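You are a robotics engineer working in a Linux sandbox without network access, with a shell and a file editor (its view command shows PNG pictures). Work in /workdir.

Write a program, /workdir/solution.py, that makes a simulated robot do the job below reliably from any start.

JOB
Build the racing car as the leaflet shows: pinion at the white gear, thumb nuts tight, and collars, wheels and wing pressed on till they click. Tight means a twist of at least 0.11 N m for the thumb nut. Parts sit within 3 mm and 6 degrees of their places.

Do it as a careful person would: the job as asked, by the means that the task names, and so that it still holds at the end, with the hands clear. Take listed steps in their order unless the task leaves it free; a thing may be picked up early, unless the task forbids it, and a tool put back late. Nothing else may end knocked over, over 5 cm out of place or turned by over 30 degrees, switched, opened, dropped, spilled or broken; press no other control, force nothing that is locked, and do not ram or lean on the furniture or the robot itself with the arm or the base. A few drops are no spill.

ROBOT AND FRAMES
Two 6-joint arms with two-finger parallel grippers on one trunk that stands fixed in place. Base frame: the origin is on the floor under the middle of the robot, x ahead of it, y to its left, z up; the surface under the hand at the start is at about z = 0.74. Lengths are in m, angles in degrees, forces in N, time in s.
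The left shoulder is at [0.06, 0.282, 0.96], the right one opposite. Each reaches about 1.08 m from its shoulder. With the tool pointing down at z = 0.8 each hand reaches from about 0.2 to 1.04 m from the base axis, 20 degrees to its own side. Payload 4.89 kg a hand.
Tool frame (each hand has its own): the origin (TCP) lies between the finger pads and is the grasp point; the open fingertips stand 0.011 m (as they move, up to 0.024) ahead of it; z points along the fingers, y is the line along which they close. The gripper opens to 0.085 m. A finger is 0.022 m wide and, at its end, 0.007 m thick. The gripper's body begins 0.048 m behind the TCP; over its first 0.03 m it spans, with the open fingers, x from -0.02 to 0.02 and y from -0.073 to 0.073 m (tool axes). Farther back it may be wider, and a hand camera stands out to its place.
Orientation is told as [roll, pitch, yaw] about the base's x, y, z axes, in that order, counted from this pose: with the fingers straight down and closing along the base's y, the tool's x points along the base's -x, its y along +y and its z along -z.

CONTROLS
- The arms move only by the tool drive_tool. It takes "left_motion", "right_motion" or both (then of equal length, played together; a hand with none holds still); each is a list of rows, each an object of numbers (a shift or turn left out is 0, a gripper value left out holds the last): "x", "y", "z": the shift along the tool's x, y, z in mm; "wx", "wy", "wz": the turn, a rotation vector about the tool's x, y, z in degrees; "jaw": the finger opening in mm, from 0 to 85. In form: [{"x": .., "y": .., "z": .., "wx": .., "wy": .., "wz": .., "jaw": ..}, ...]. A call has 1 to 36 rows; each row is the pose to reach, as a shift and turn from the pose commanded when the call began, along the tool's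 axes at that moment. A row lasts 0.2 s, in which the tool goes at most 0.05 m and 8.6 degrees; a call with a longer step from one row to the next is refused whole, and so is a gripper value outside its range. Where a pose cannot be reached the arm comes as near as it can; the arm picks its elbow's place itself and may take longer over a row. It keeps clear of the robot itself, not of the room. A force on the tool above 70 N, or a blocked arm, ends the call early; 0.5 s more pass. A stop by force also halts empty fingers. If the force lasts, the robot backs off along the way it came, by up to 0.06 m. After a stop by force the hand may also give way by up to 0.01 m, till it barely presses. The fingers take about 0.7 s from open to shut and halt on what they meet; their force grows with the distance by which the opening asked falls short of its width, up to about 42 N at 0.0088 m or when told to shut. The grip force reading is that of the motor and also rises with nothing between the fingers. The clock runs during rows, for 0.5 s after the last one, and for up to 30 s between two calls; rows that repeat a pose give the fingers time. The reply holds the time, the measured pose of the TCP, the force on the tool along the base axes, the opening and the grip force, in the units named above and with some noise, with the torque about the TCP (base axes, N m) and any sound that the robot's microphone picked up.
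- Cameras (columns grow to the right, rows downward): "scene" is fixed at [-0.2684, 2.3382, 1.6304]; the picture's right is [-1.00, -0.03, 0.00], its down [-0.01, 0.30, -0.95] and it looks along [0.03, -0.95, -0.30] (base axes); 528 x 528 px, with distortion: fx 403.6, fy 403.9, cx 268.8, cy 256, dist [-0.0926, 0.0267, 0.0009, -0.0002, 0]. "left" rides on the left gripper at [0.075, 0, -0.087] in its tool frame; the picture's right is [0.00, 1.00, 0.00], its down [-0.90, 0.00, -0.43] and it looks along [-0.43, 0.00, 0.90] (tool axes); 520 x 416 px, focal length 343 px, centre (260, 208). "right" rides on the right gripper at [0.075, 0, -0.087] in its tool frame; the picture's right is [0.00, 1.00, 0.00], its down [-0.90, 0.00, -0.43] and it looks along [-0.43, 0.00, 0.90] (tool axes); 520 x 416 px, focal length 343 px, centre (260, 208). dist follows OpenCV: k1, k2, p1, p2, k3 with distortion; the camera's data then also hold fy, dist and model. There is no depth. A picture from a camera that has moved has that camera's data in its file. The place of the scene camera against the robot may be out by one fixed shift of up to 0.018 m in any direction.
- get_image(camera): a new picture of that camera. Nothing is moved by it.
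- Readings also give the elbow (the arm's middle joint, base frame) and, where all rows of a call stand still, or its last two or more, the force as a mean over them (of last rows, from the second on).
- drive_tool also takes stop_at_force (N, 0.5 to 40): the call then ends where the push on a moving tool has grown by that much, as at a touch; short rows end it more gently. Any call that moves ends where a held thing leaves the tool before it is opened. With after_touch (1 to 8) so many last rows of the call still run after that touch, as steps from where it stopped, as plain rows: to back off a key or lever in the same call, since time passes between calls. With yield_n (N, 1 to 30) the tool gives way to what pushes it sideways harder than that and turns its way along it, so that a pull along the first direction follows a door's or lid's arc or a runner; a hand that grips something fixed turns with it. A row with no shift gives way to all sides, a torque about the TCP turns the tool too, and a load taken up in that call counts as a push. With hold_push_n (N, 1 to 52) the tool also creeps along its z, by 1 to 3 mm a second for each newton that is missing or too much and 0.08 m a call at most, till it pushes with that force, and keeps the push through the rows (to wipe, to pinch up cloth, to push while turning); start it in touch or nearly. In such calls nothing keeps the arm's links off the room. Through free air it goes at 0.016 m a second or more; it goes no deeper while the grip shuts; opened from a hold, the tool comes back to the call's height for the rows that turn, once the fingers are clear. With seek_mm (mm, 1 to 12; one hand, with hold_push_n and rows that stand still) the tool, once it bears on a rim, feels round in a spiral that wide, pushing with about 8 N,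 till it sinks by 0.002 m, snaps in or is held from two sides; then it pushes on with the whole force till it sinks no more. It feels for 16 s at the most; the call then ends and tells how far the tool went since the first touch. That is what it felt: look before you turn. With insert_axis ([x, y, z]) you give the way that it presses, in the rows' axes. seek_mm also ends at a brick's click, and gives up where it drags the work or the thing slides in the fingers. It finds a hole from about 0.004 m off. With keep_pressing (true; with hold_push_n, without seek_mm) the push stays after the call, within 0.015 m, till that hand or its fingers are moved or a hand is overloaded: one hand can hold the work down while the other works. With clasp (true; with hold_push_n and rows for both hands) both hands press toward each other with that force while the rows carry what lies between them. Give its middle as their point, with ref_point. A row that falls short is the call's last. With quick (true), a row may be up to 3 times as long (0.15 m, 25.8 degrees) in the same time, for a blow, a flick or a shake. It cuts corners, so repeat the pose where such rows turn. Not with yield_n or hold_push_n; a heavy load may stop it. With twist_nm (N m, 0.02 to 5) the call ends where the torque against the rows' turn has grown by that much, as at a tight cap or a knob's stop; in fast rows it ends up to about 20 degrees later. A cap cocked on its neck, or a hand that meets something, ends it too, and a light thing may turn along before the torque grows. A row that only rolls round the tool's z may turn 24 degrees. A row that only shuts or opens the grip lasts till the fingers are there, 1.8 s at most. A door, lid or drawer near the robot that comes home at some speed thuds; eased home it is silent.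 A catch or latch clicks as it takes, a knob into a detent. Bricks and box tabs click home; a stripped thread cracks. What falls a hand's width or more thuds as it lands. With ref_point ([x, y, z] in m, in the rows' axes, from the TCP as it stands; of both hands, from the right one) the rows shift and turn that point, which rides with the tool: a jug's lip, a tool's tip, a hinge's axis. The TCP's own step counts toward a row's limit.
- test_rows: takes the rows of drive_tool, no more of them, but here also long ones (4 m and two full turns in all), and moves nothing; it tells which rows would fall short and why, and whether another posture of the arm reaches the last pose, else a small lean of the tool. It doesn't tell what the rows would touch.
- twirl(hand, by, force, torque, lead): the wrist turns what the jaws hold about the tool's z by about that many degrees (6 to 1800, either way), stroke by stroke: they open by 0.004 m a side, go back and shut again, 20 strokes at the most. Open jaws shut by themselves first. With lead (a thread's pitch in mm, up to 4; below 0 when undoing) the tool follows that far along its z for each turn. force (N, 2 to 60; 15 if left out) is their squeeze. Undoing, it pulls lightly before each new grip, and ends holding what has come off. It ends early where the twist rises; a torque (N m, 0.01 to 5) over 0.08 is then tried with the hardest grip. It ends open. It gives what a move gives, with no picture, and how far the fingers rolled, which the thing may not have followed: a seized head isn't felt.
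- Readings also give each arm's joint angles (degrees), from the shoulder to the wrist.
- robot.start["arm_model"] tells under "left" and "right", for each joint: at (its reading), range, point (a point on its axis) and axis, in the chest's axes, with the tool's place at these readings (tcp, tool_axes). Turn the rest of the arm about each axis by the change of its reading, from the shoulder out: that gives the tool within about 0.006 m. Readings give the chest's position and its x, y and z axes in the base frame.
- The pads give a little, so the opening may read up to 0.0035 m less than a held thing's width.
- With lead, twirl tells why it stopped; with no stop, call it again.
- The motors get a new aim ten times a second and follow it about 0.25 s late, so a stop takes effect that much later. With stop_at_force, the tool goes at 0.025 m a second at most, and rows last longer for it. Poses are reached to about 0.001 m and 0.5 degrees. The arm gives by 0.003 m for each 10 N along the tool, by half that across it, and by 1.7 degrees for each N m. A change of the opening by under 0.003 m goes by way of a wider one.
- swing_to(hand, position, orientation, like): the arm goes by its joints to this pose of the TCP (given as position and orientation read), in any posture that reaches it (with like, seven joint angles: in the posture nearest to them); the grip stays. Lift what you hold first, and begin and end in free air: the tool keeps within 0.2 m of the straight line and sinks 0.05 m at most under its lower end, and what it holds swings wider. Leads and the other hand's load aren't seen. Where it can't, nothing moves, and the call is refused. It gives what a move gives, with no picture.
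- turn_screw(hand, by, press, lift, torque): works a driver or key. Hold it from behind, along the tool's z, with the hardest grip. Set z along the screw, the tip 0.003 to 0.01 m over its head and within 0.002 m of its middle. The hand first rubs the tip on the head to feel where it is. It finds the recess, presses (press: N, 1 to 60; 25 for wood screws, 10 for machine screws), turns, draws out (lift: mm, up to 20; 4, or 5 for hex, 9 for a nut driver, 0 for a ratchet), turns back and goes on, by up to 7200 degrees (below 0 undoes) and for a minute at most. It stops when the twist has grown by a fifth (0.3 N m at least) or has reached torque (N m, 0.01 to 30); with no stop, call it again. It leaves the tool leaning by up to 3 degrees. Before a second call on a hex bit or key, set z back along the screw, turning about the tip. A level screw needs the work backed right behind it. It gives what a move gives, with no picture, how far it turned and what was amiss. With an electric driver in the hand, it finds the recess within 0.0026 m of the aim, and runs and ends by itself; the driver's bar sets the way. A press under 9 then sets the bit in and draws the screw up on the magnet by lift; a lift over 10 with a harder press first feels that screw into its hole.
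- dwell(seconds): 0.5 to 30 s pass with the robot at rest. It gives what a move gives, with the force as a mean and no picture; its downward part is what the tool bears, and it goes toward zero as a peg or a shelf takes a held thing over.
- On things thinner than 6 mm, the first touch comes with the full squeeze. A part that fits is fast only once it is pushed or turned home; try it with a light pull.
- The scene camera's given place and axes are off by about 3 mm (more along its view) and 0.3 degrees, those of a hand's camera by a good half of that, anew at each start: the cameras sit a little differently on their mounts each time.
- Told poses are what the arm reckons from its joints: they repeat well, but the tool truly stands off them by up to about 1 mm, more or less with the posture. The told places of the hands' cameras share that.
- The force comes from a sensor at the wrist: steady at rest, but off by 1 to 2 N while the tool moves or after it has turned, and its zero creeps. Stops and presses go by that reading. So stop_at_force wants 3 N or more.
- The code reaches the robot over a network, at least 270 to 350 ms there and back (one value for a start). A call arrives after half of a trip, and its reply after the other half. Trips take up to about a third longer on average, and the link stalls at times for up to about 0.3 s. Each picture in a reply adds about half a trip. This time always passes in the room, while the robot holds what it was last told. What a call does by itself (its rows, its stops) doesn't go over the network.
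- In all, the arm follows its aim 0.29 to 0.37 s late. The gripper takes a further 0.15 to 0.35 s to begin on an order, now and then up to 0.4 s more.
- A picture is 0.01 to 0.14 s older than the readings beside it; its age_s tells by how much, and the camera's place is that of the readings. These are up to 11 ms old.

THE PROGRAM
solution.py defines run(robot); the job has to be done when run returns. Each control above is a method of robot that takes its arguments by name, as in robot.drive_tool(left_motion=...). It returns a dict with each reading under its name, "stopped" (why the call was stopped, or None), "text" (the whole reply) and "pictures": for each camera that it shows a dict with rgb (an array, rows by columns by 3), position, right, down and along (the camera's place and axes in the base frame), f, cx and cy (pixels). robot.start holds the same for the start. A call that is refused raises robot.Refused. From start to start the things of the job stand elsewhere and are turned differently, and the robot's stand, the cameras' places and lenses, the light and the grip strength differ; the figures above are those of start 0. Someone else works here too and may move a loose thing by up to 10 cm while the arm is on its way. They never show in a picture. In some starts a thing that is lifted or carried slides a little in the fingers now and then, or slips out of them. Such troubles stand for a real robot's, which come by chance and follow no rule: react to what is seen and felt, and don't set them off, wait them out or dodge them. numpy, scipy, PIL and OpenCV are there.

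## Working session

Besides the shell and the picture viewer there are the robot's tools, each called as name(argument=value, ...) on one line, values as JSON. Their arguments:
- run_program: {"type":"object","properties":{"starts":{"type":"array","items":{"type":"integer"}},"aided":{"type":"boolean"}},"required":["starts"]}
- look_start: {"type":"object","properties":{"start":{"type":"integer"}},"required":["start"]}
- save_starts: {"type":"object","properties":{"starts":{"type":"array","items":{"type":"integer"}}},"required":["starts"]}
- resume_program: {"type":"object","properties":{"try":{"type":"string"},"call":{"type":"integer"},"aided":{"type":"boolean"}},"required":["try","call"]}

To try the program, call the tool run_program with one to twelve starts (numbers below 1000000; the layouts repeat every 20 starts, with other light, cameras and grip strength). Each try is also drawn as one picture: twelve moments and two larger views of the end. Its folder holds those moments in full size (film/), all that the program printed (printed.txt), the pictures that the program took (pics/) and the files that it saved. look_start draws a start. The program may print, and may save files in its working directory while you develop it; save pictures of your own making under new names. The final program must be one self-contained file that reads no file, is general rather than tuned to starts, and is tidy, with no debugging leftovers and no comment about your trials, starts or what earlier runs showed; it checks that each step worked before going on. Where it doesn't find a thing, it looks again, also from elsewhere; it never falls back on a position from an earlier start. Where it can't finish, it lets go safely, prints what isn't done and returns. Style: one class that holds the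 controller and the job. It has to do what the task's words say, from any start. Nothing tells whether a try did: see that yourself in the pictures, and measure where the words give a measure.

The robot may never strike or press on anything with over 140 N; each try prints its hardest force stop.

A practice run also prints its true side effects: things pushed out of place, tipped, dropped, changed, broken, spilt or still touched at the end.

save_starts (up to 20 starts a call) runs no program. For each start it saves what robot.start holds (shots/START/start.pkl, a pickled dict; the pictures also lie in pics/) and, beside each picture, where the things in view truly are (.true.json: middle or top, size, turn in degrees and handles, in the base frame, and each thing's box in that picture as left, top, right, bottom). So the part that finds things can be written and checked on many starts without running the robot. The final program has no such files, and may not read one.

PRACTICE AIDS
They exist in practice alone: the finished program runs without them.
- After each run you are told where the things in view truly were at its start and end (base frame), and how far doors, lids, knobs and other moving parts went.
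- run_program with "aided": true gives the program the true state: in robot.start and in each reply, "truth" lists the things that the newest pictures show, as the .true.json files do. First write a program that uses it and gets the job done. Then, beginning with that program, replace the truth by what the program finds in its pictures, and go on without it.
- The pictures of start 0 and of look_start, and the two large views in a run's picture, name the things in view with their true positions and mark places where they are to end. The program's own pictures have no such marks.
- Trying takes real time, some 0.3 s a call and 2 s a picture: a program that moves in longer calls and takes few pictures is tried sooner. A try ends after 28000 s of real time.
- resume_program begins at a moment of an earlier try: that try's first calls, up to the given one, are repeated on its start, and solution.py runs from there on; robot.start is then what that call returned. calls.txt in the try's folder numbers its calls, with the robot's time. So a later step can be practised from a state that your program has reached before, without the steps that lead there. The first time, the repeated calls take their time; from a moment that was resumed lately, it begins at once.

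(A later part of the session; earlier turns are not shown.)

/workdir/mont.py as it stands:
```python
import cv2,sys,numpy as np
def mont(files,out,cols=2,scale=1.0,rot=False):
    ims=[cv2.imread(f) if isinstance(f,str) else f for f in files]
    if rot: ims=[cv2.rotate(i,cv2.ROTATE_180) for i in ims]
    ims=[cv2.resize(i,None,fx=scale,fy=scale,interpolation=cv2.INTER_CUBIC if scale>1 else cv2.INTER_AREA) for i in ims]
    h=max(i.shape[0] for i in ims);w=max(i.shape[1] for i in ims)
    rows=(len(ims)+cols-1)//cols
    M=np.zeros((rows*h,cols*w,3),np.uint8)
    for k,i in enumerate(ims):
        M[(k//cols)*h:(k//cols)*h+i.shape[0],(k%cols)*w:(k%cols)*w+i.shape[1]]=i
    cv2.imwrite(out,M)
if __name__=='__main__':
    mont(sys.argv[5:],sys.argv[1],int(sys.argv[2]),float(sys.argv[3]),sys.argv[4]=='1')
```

```bash
cd /workdir; ls runs/*3_start0
```

```text
calls.txt
film
film.png
p_battery0.pkl
p_battery1.pkl
p_battery2.pkl
p_brace0.pkl
p_brace1.pkl
p_brace2.pkl
p_bumper0.pkl
p_bumper1.pkl
p_bumper2.pkl
p_c_back.pkl
p_c_obl0.pkl
p_c_obl1.pkl
p_c_obl2.pkl
p_c_sideL0.pkl
p_c_sideL1.pkl
p_c_sideL2.pkl
p_c_sideR0.pkl
p_c_sideR1.pkl
p_c_sideR2.pkl
p_c_top.pkl
p_c_top0.pkl
p_c_top1.pkl
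p_c_topR0.pkl
p_c_topR1.pkl
p_c_topR2.pkl
p_collar0.pkl
p_collar1.pkl
p_collar2.pkl
p_controller0.pkl
p_controller1.pkl
p_controller2.pkl
p_leaf0.pkl
p_leaf1.pkl
p_leaf2.pkl
p_leaf3.pkl
p_leaf4.pkl
p_motor0.pkl
p_motor1.pkl
p_motor2.pkl
p_narrow0.pkl
p_narrow1.pkl
p_narrow2.pkl
p_nut0.pkl
p_nut1.pkl
p_nut2.pkl
p_receiver0.pkl
p_receiver1.pkl
p_receiver2.pkl
p_servo0.pkl
p_servo1.pkl
p_servo2.pkl
p_wide0.pkl
p_wide1.pkl
p_wide2.pkl
p_wing0.pkl
p_wing1.pkl
p_wing2.pkl
pics
printed.txt
solution.py
```

```bash
cd /workdir; cat > u.py <<'E'
import pickle,cv2,numpy as np,glob
from mont import mont
def L(n,run='003_start0'): return pickle.load(open(f'runs/{run}/p_{n}.pkl','rb'))
def bgr(n,run='003_start0'): return L(n,run)['pic']['rgb'][:,:,::-1].copy()
def proj(pc,P):
    d=np.atleast_2d(P)-pc['position'];z=d@pc['along']
    return np.c_[pc['cx']+pc['f']*(d@pc['right'])/z,pc['cy']+pc['f']*(d@pc['down'])/z]
def crop(im,c,w,h=None):
    return cv2.getRectSubPix(im,(w,h or w),(float(round(c[0]))+.5*(1-w%2),float(round(c[1]))+.5*(1-(h or w)%2)))
E
python3 - <<'E'
from u import *
mont([crop(bgr(f'leaf{k}'),(260,170),420,330) for k in range(4)],'v/a.png',2,2.2,True)
mont([crop(bgr(n+str(k)),(260,160),170,150) for k in range(3) for n in ('motor','servo','receiver','controller')],'v/b.png',4,2.6,True)
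mont([crop(bgr(n+str(k)),(260,160),130,130) for k in range(3) for n in ('nut','collar','narrow','wide')],'v/c.png',4,2.6,True)
mont([crop(bgr(n+str(k)),(260,160),270,250) for k in range(3) for n in ('battery','brace','bumper','wing')],'v/d.png',4,1.7,True)
E
```

```text
(no output)
```

View /workdir/v/a.png

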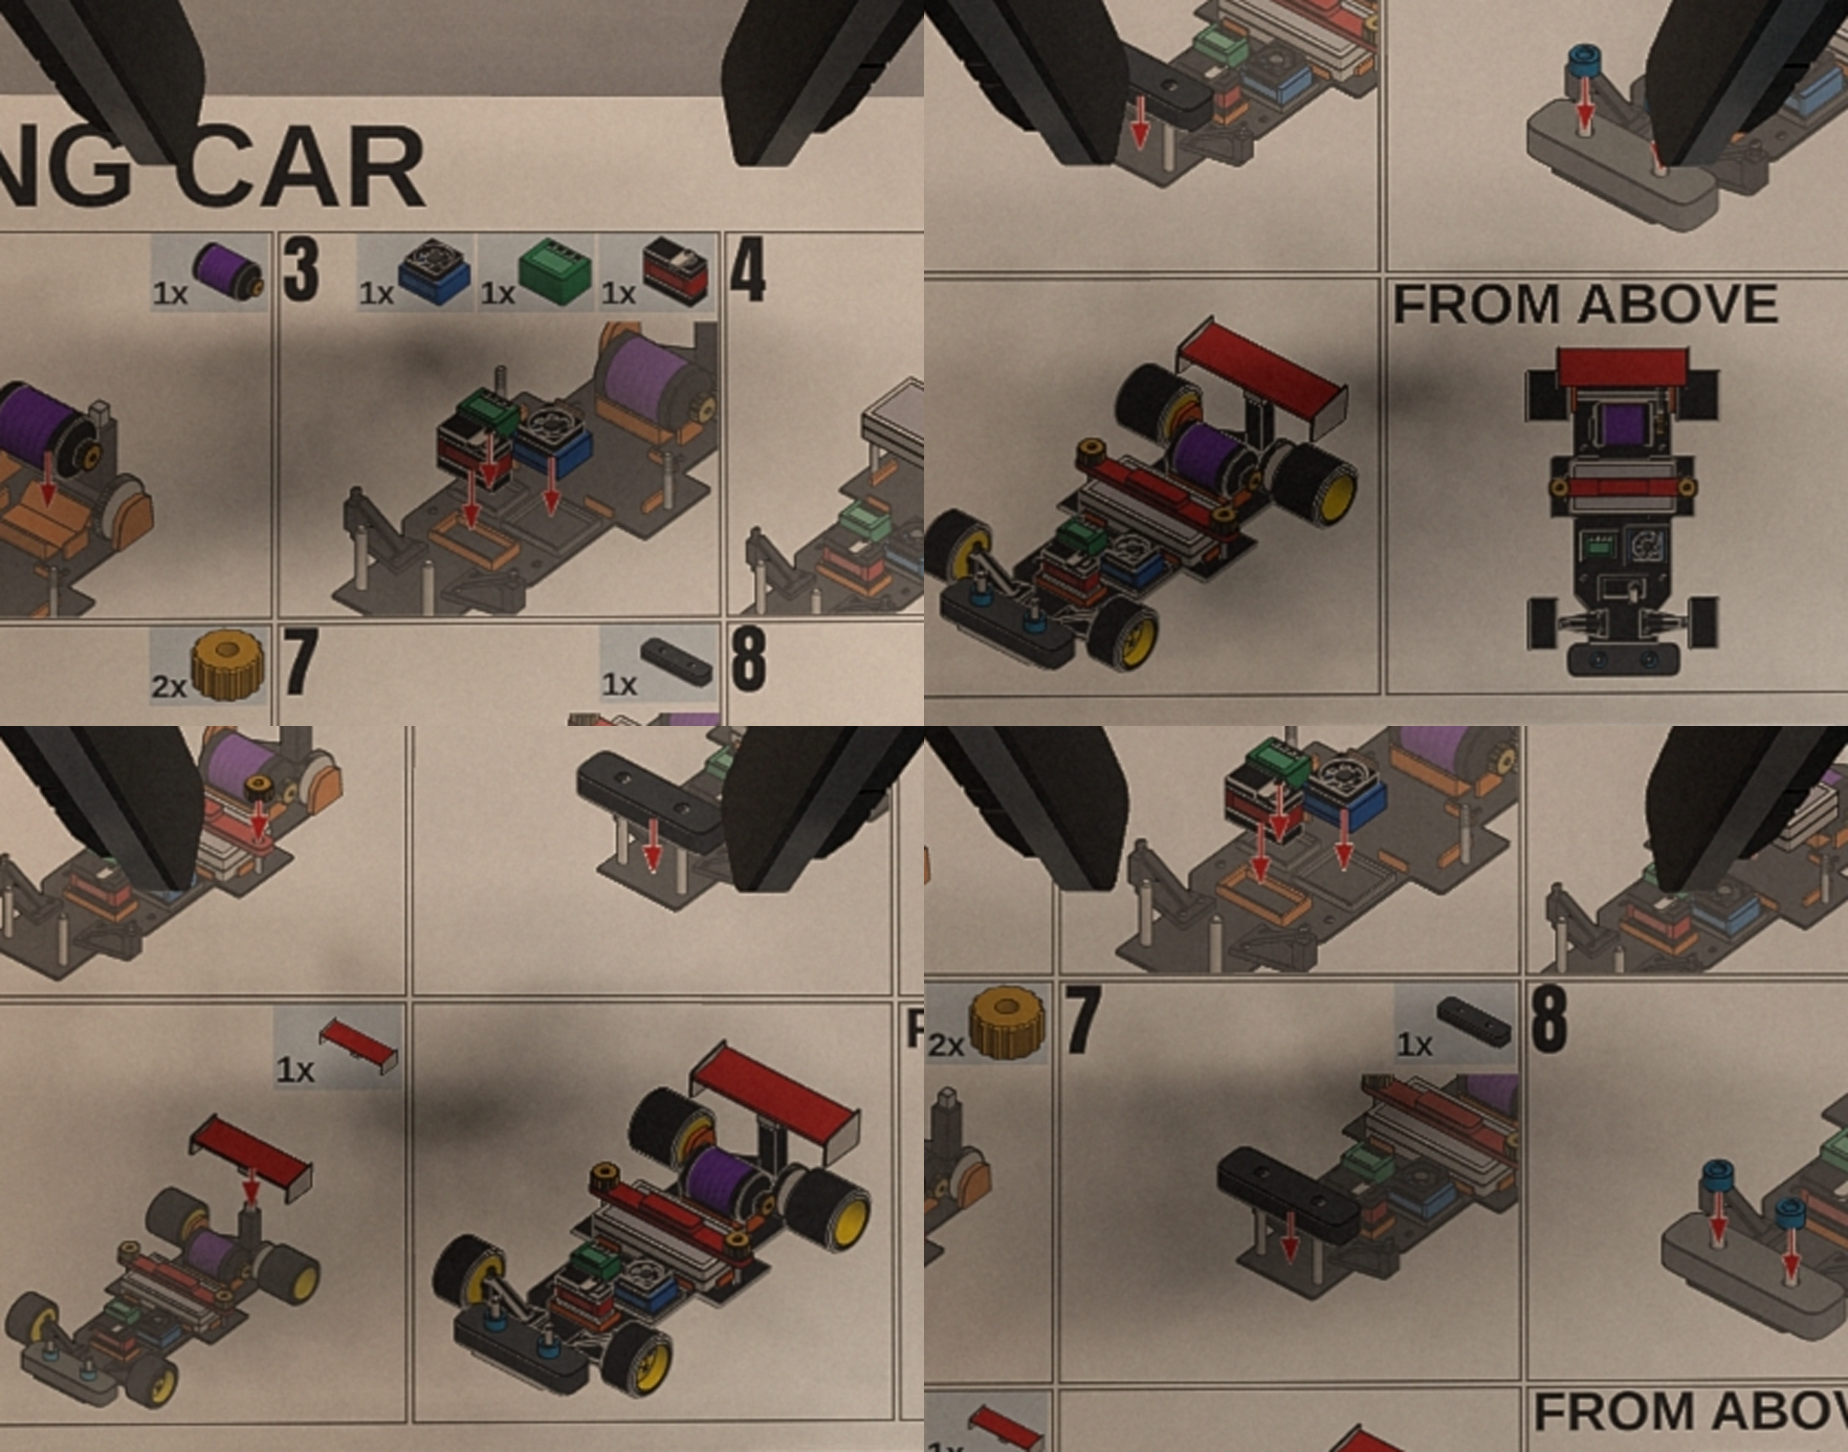

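View /workdir/v/b.png

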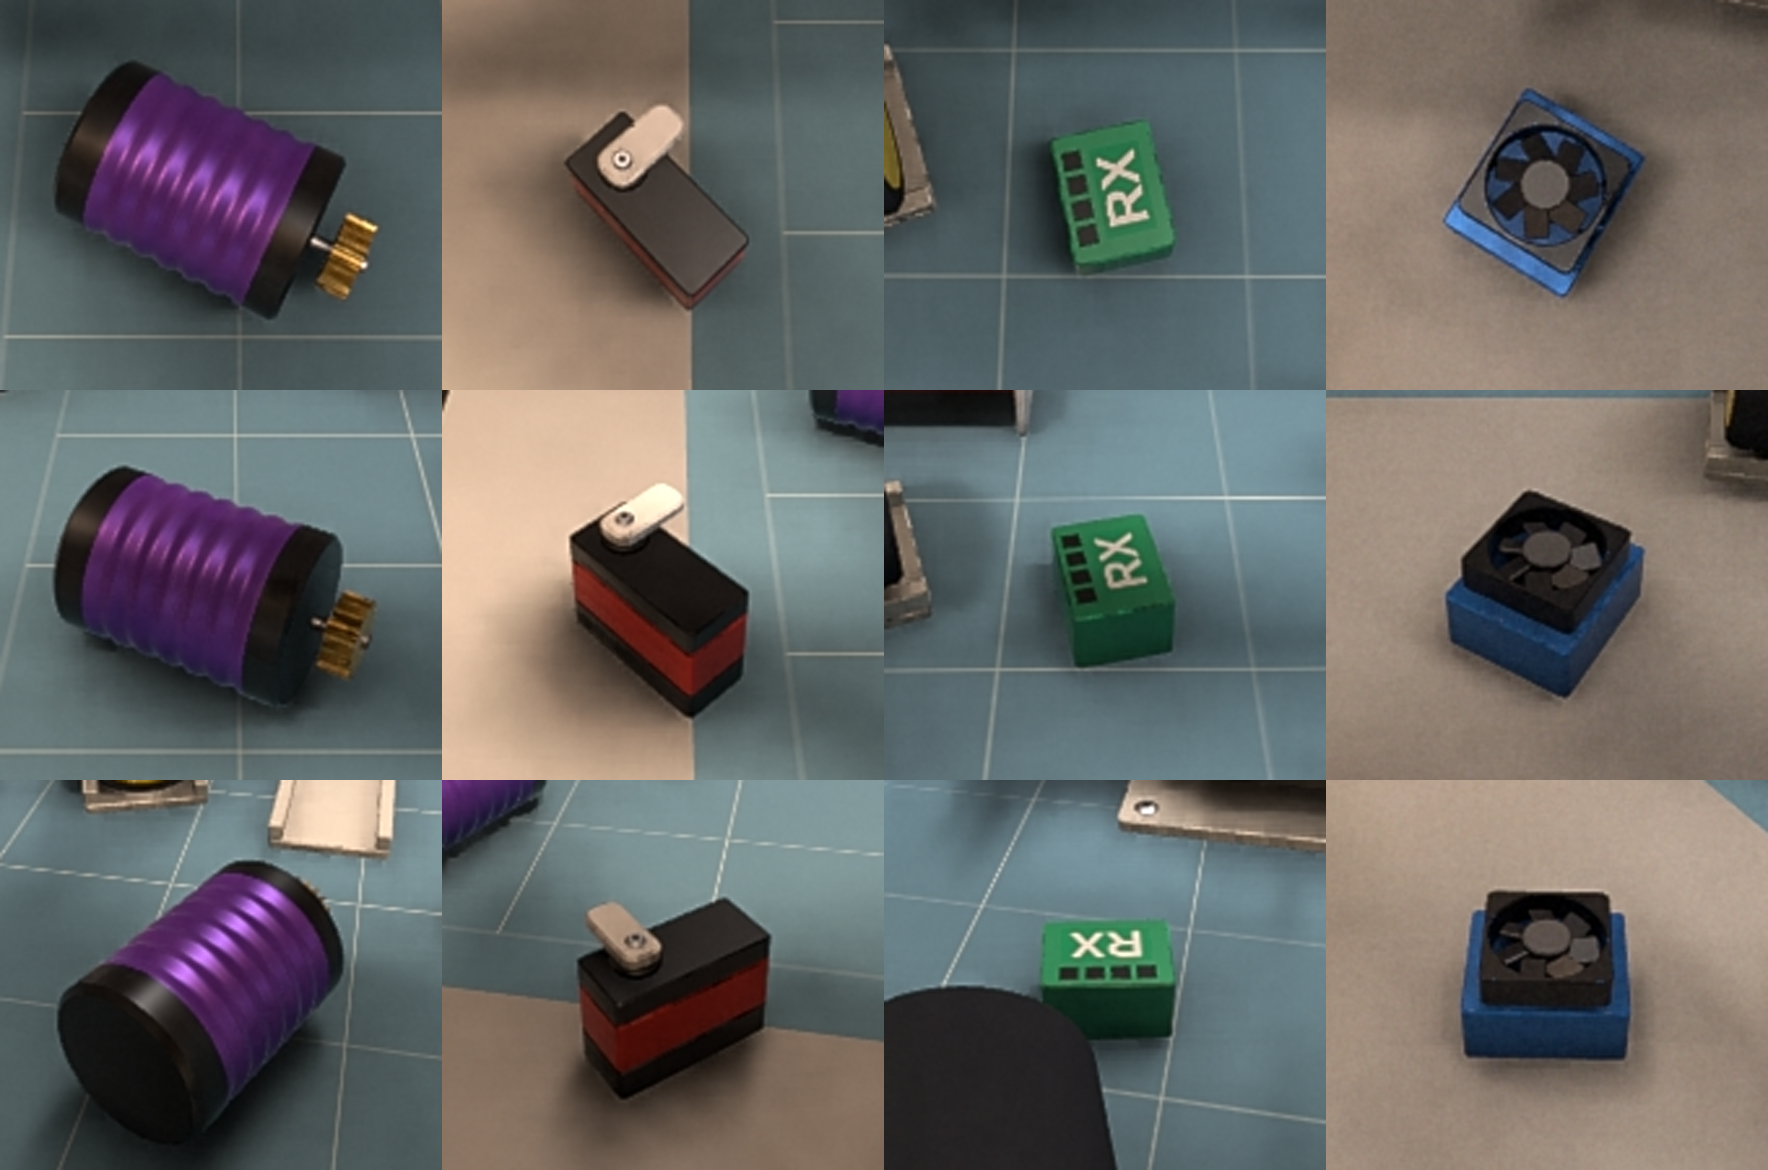

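View /workdir/v/c.png

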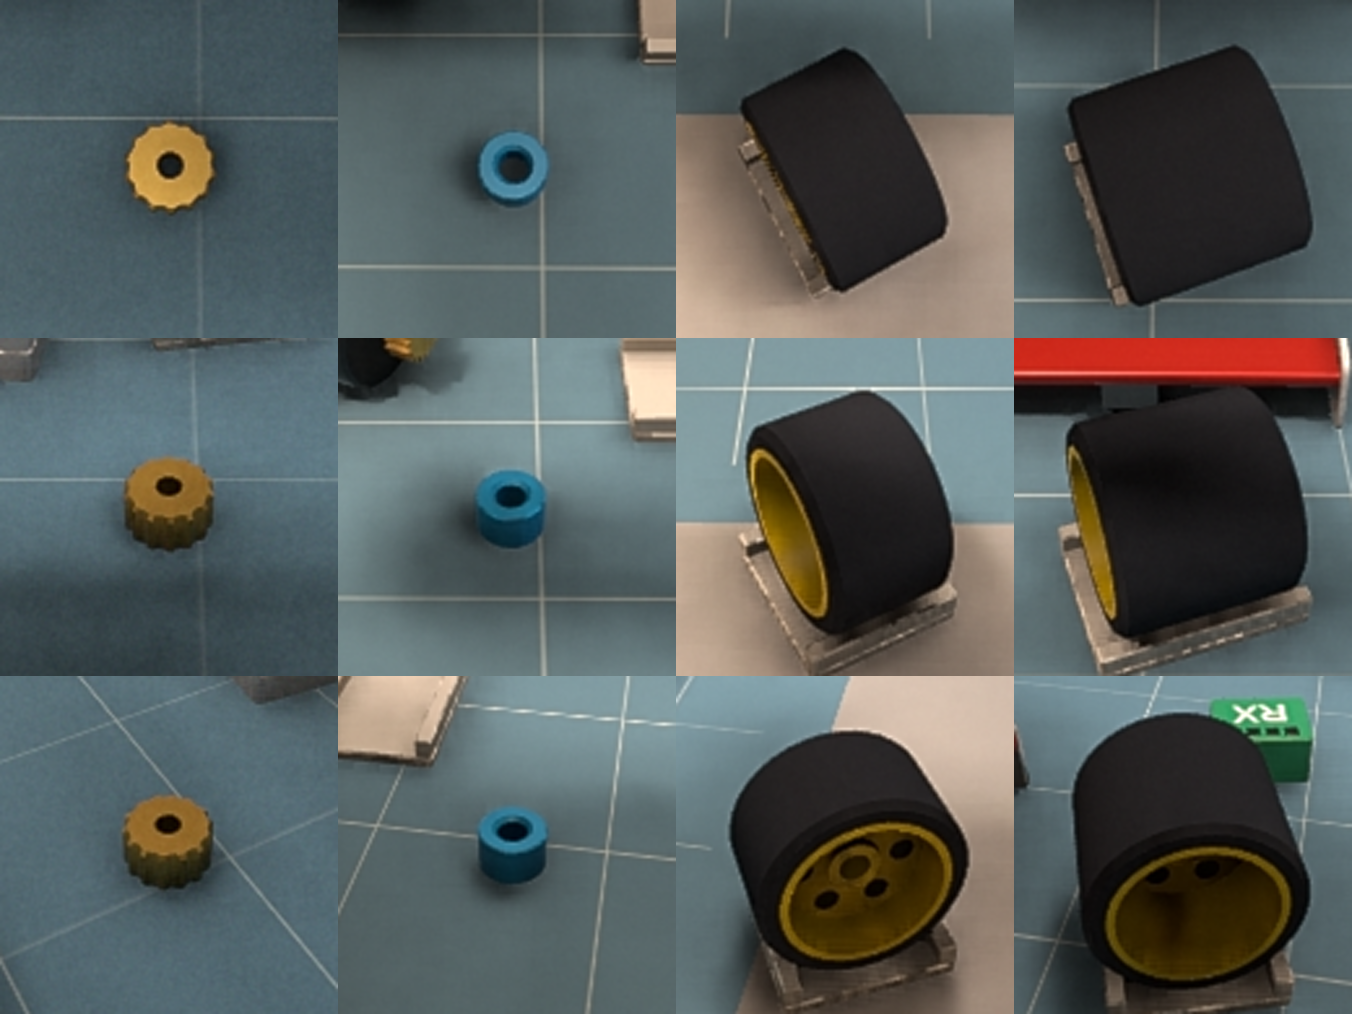

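View /workdir/v/d.png

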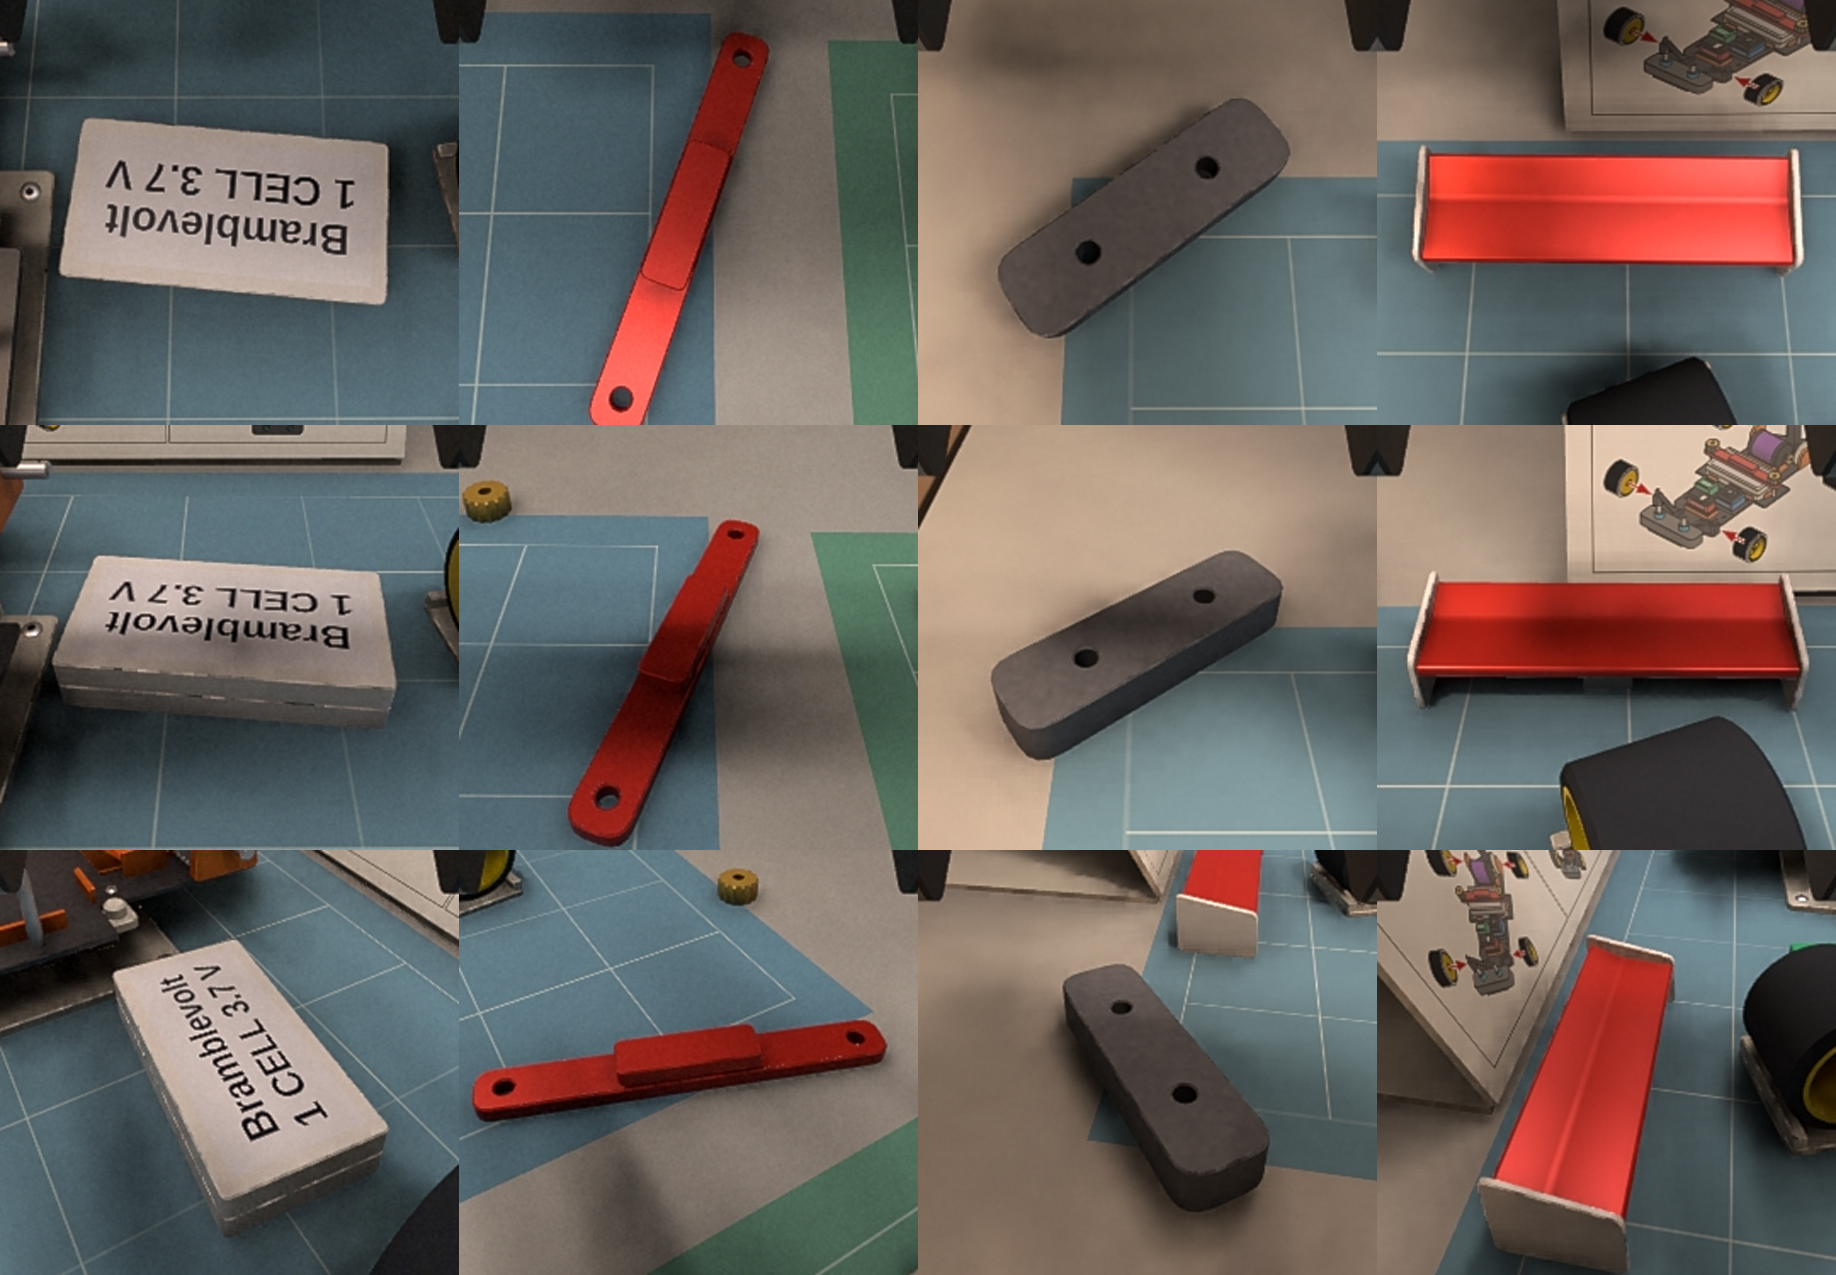

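```bash
cd /workdir; cat >> u.py <<'E'
def ortho(pc,o,ex,ey,xr,yr,s=6,grid=10,gain=1.0):
    # plane through o (m); ranges in mm; ey points up in the result
    xs=np.arange(xr[0]*s,xr[1]*s+1)/s;ys=np.arange(yr[1]*s,yr[0]*s-1,-1)/s
    X,Y=np.meshgrid(xs,ys)
    P=np.array(o)+(X.reshape(-1,1)*np.array(ex)+Y.reshape(-1,1)*np.array(ey))/1000
    uv=proj(pc,P).astype(np.float32).reshape(X.shape+(2,))-.5
    im=cv2.remap(pc['rgb'][:,:,::-1].copy(),uv[...,0],uv[...,1],cv2.INTER_CUBIC)
    im=(255*(im/255.)**(1/gain)).astype(np.uint8)
    ov=im.copy()
    for i,x in enumerate(xs):
        if x%grid==0:
            cv2.line(ov,(i,0),(i,len(ys)),(0,255,255),1)
    for j,y in enumerate(ys):
        if y%grid==0:
            cv2.line(ov,(0,j),(len(xs),j),(0,255,255),1)
    im=cv2.addWeighted(im,.75,ov,.25,0)
    for i,x in enumerate(xs):
        if x%grid==0: cv2.putText(im,f'{x:.0f}',(i-10,12),0,.4,(0,255,255),1)
    for j,y in enumerate(ys):
        if y%grid==0: cv2.putText(im,f'{y:.0f}',(0,j+4),0,.4,(0,255,255),1)
    return im
E
python3 - <<'E'
from u import *
o=np.array([.726,-.04,.7675])
ex,ey=[0,-1,0],[1,0,0]
mont([ortho(L(n)['pic'],o,ex,ey,(-70,70),yr,7,gain=1.4) for n,yr in(('c_topR2',(30,145)),('c_top1',(-50,65)),('c_topR0',(-150,-35)),('c_top0',(-150,-35)))],'v/a.png',2)
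mont([bgr(n)[:330] for n in('c_sideR0','c_sideR1','c_sideR2','c_obl0','c_obl2','c_sideL2')],'v/b.png',2,1.7,True)
E
```

```text
(no output)
```

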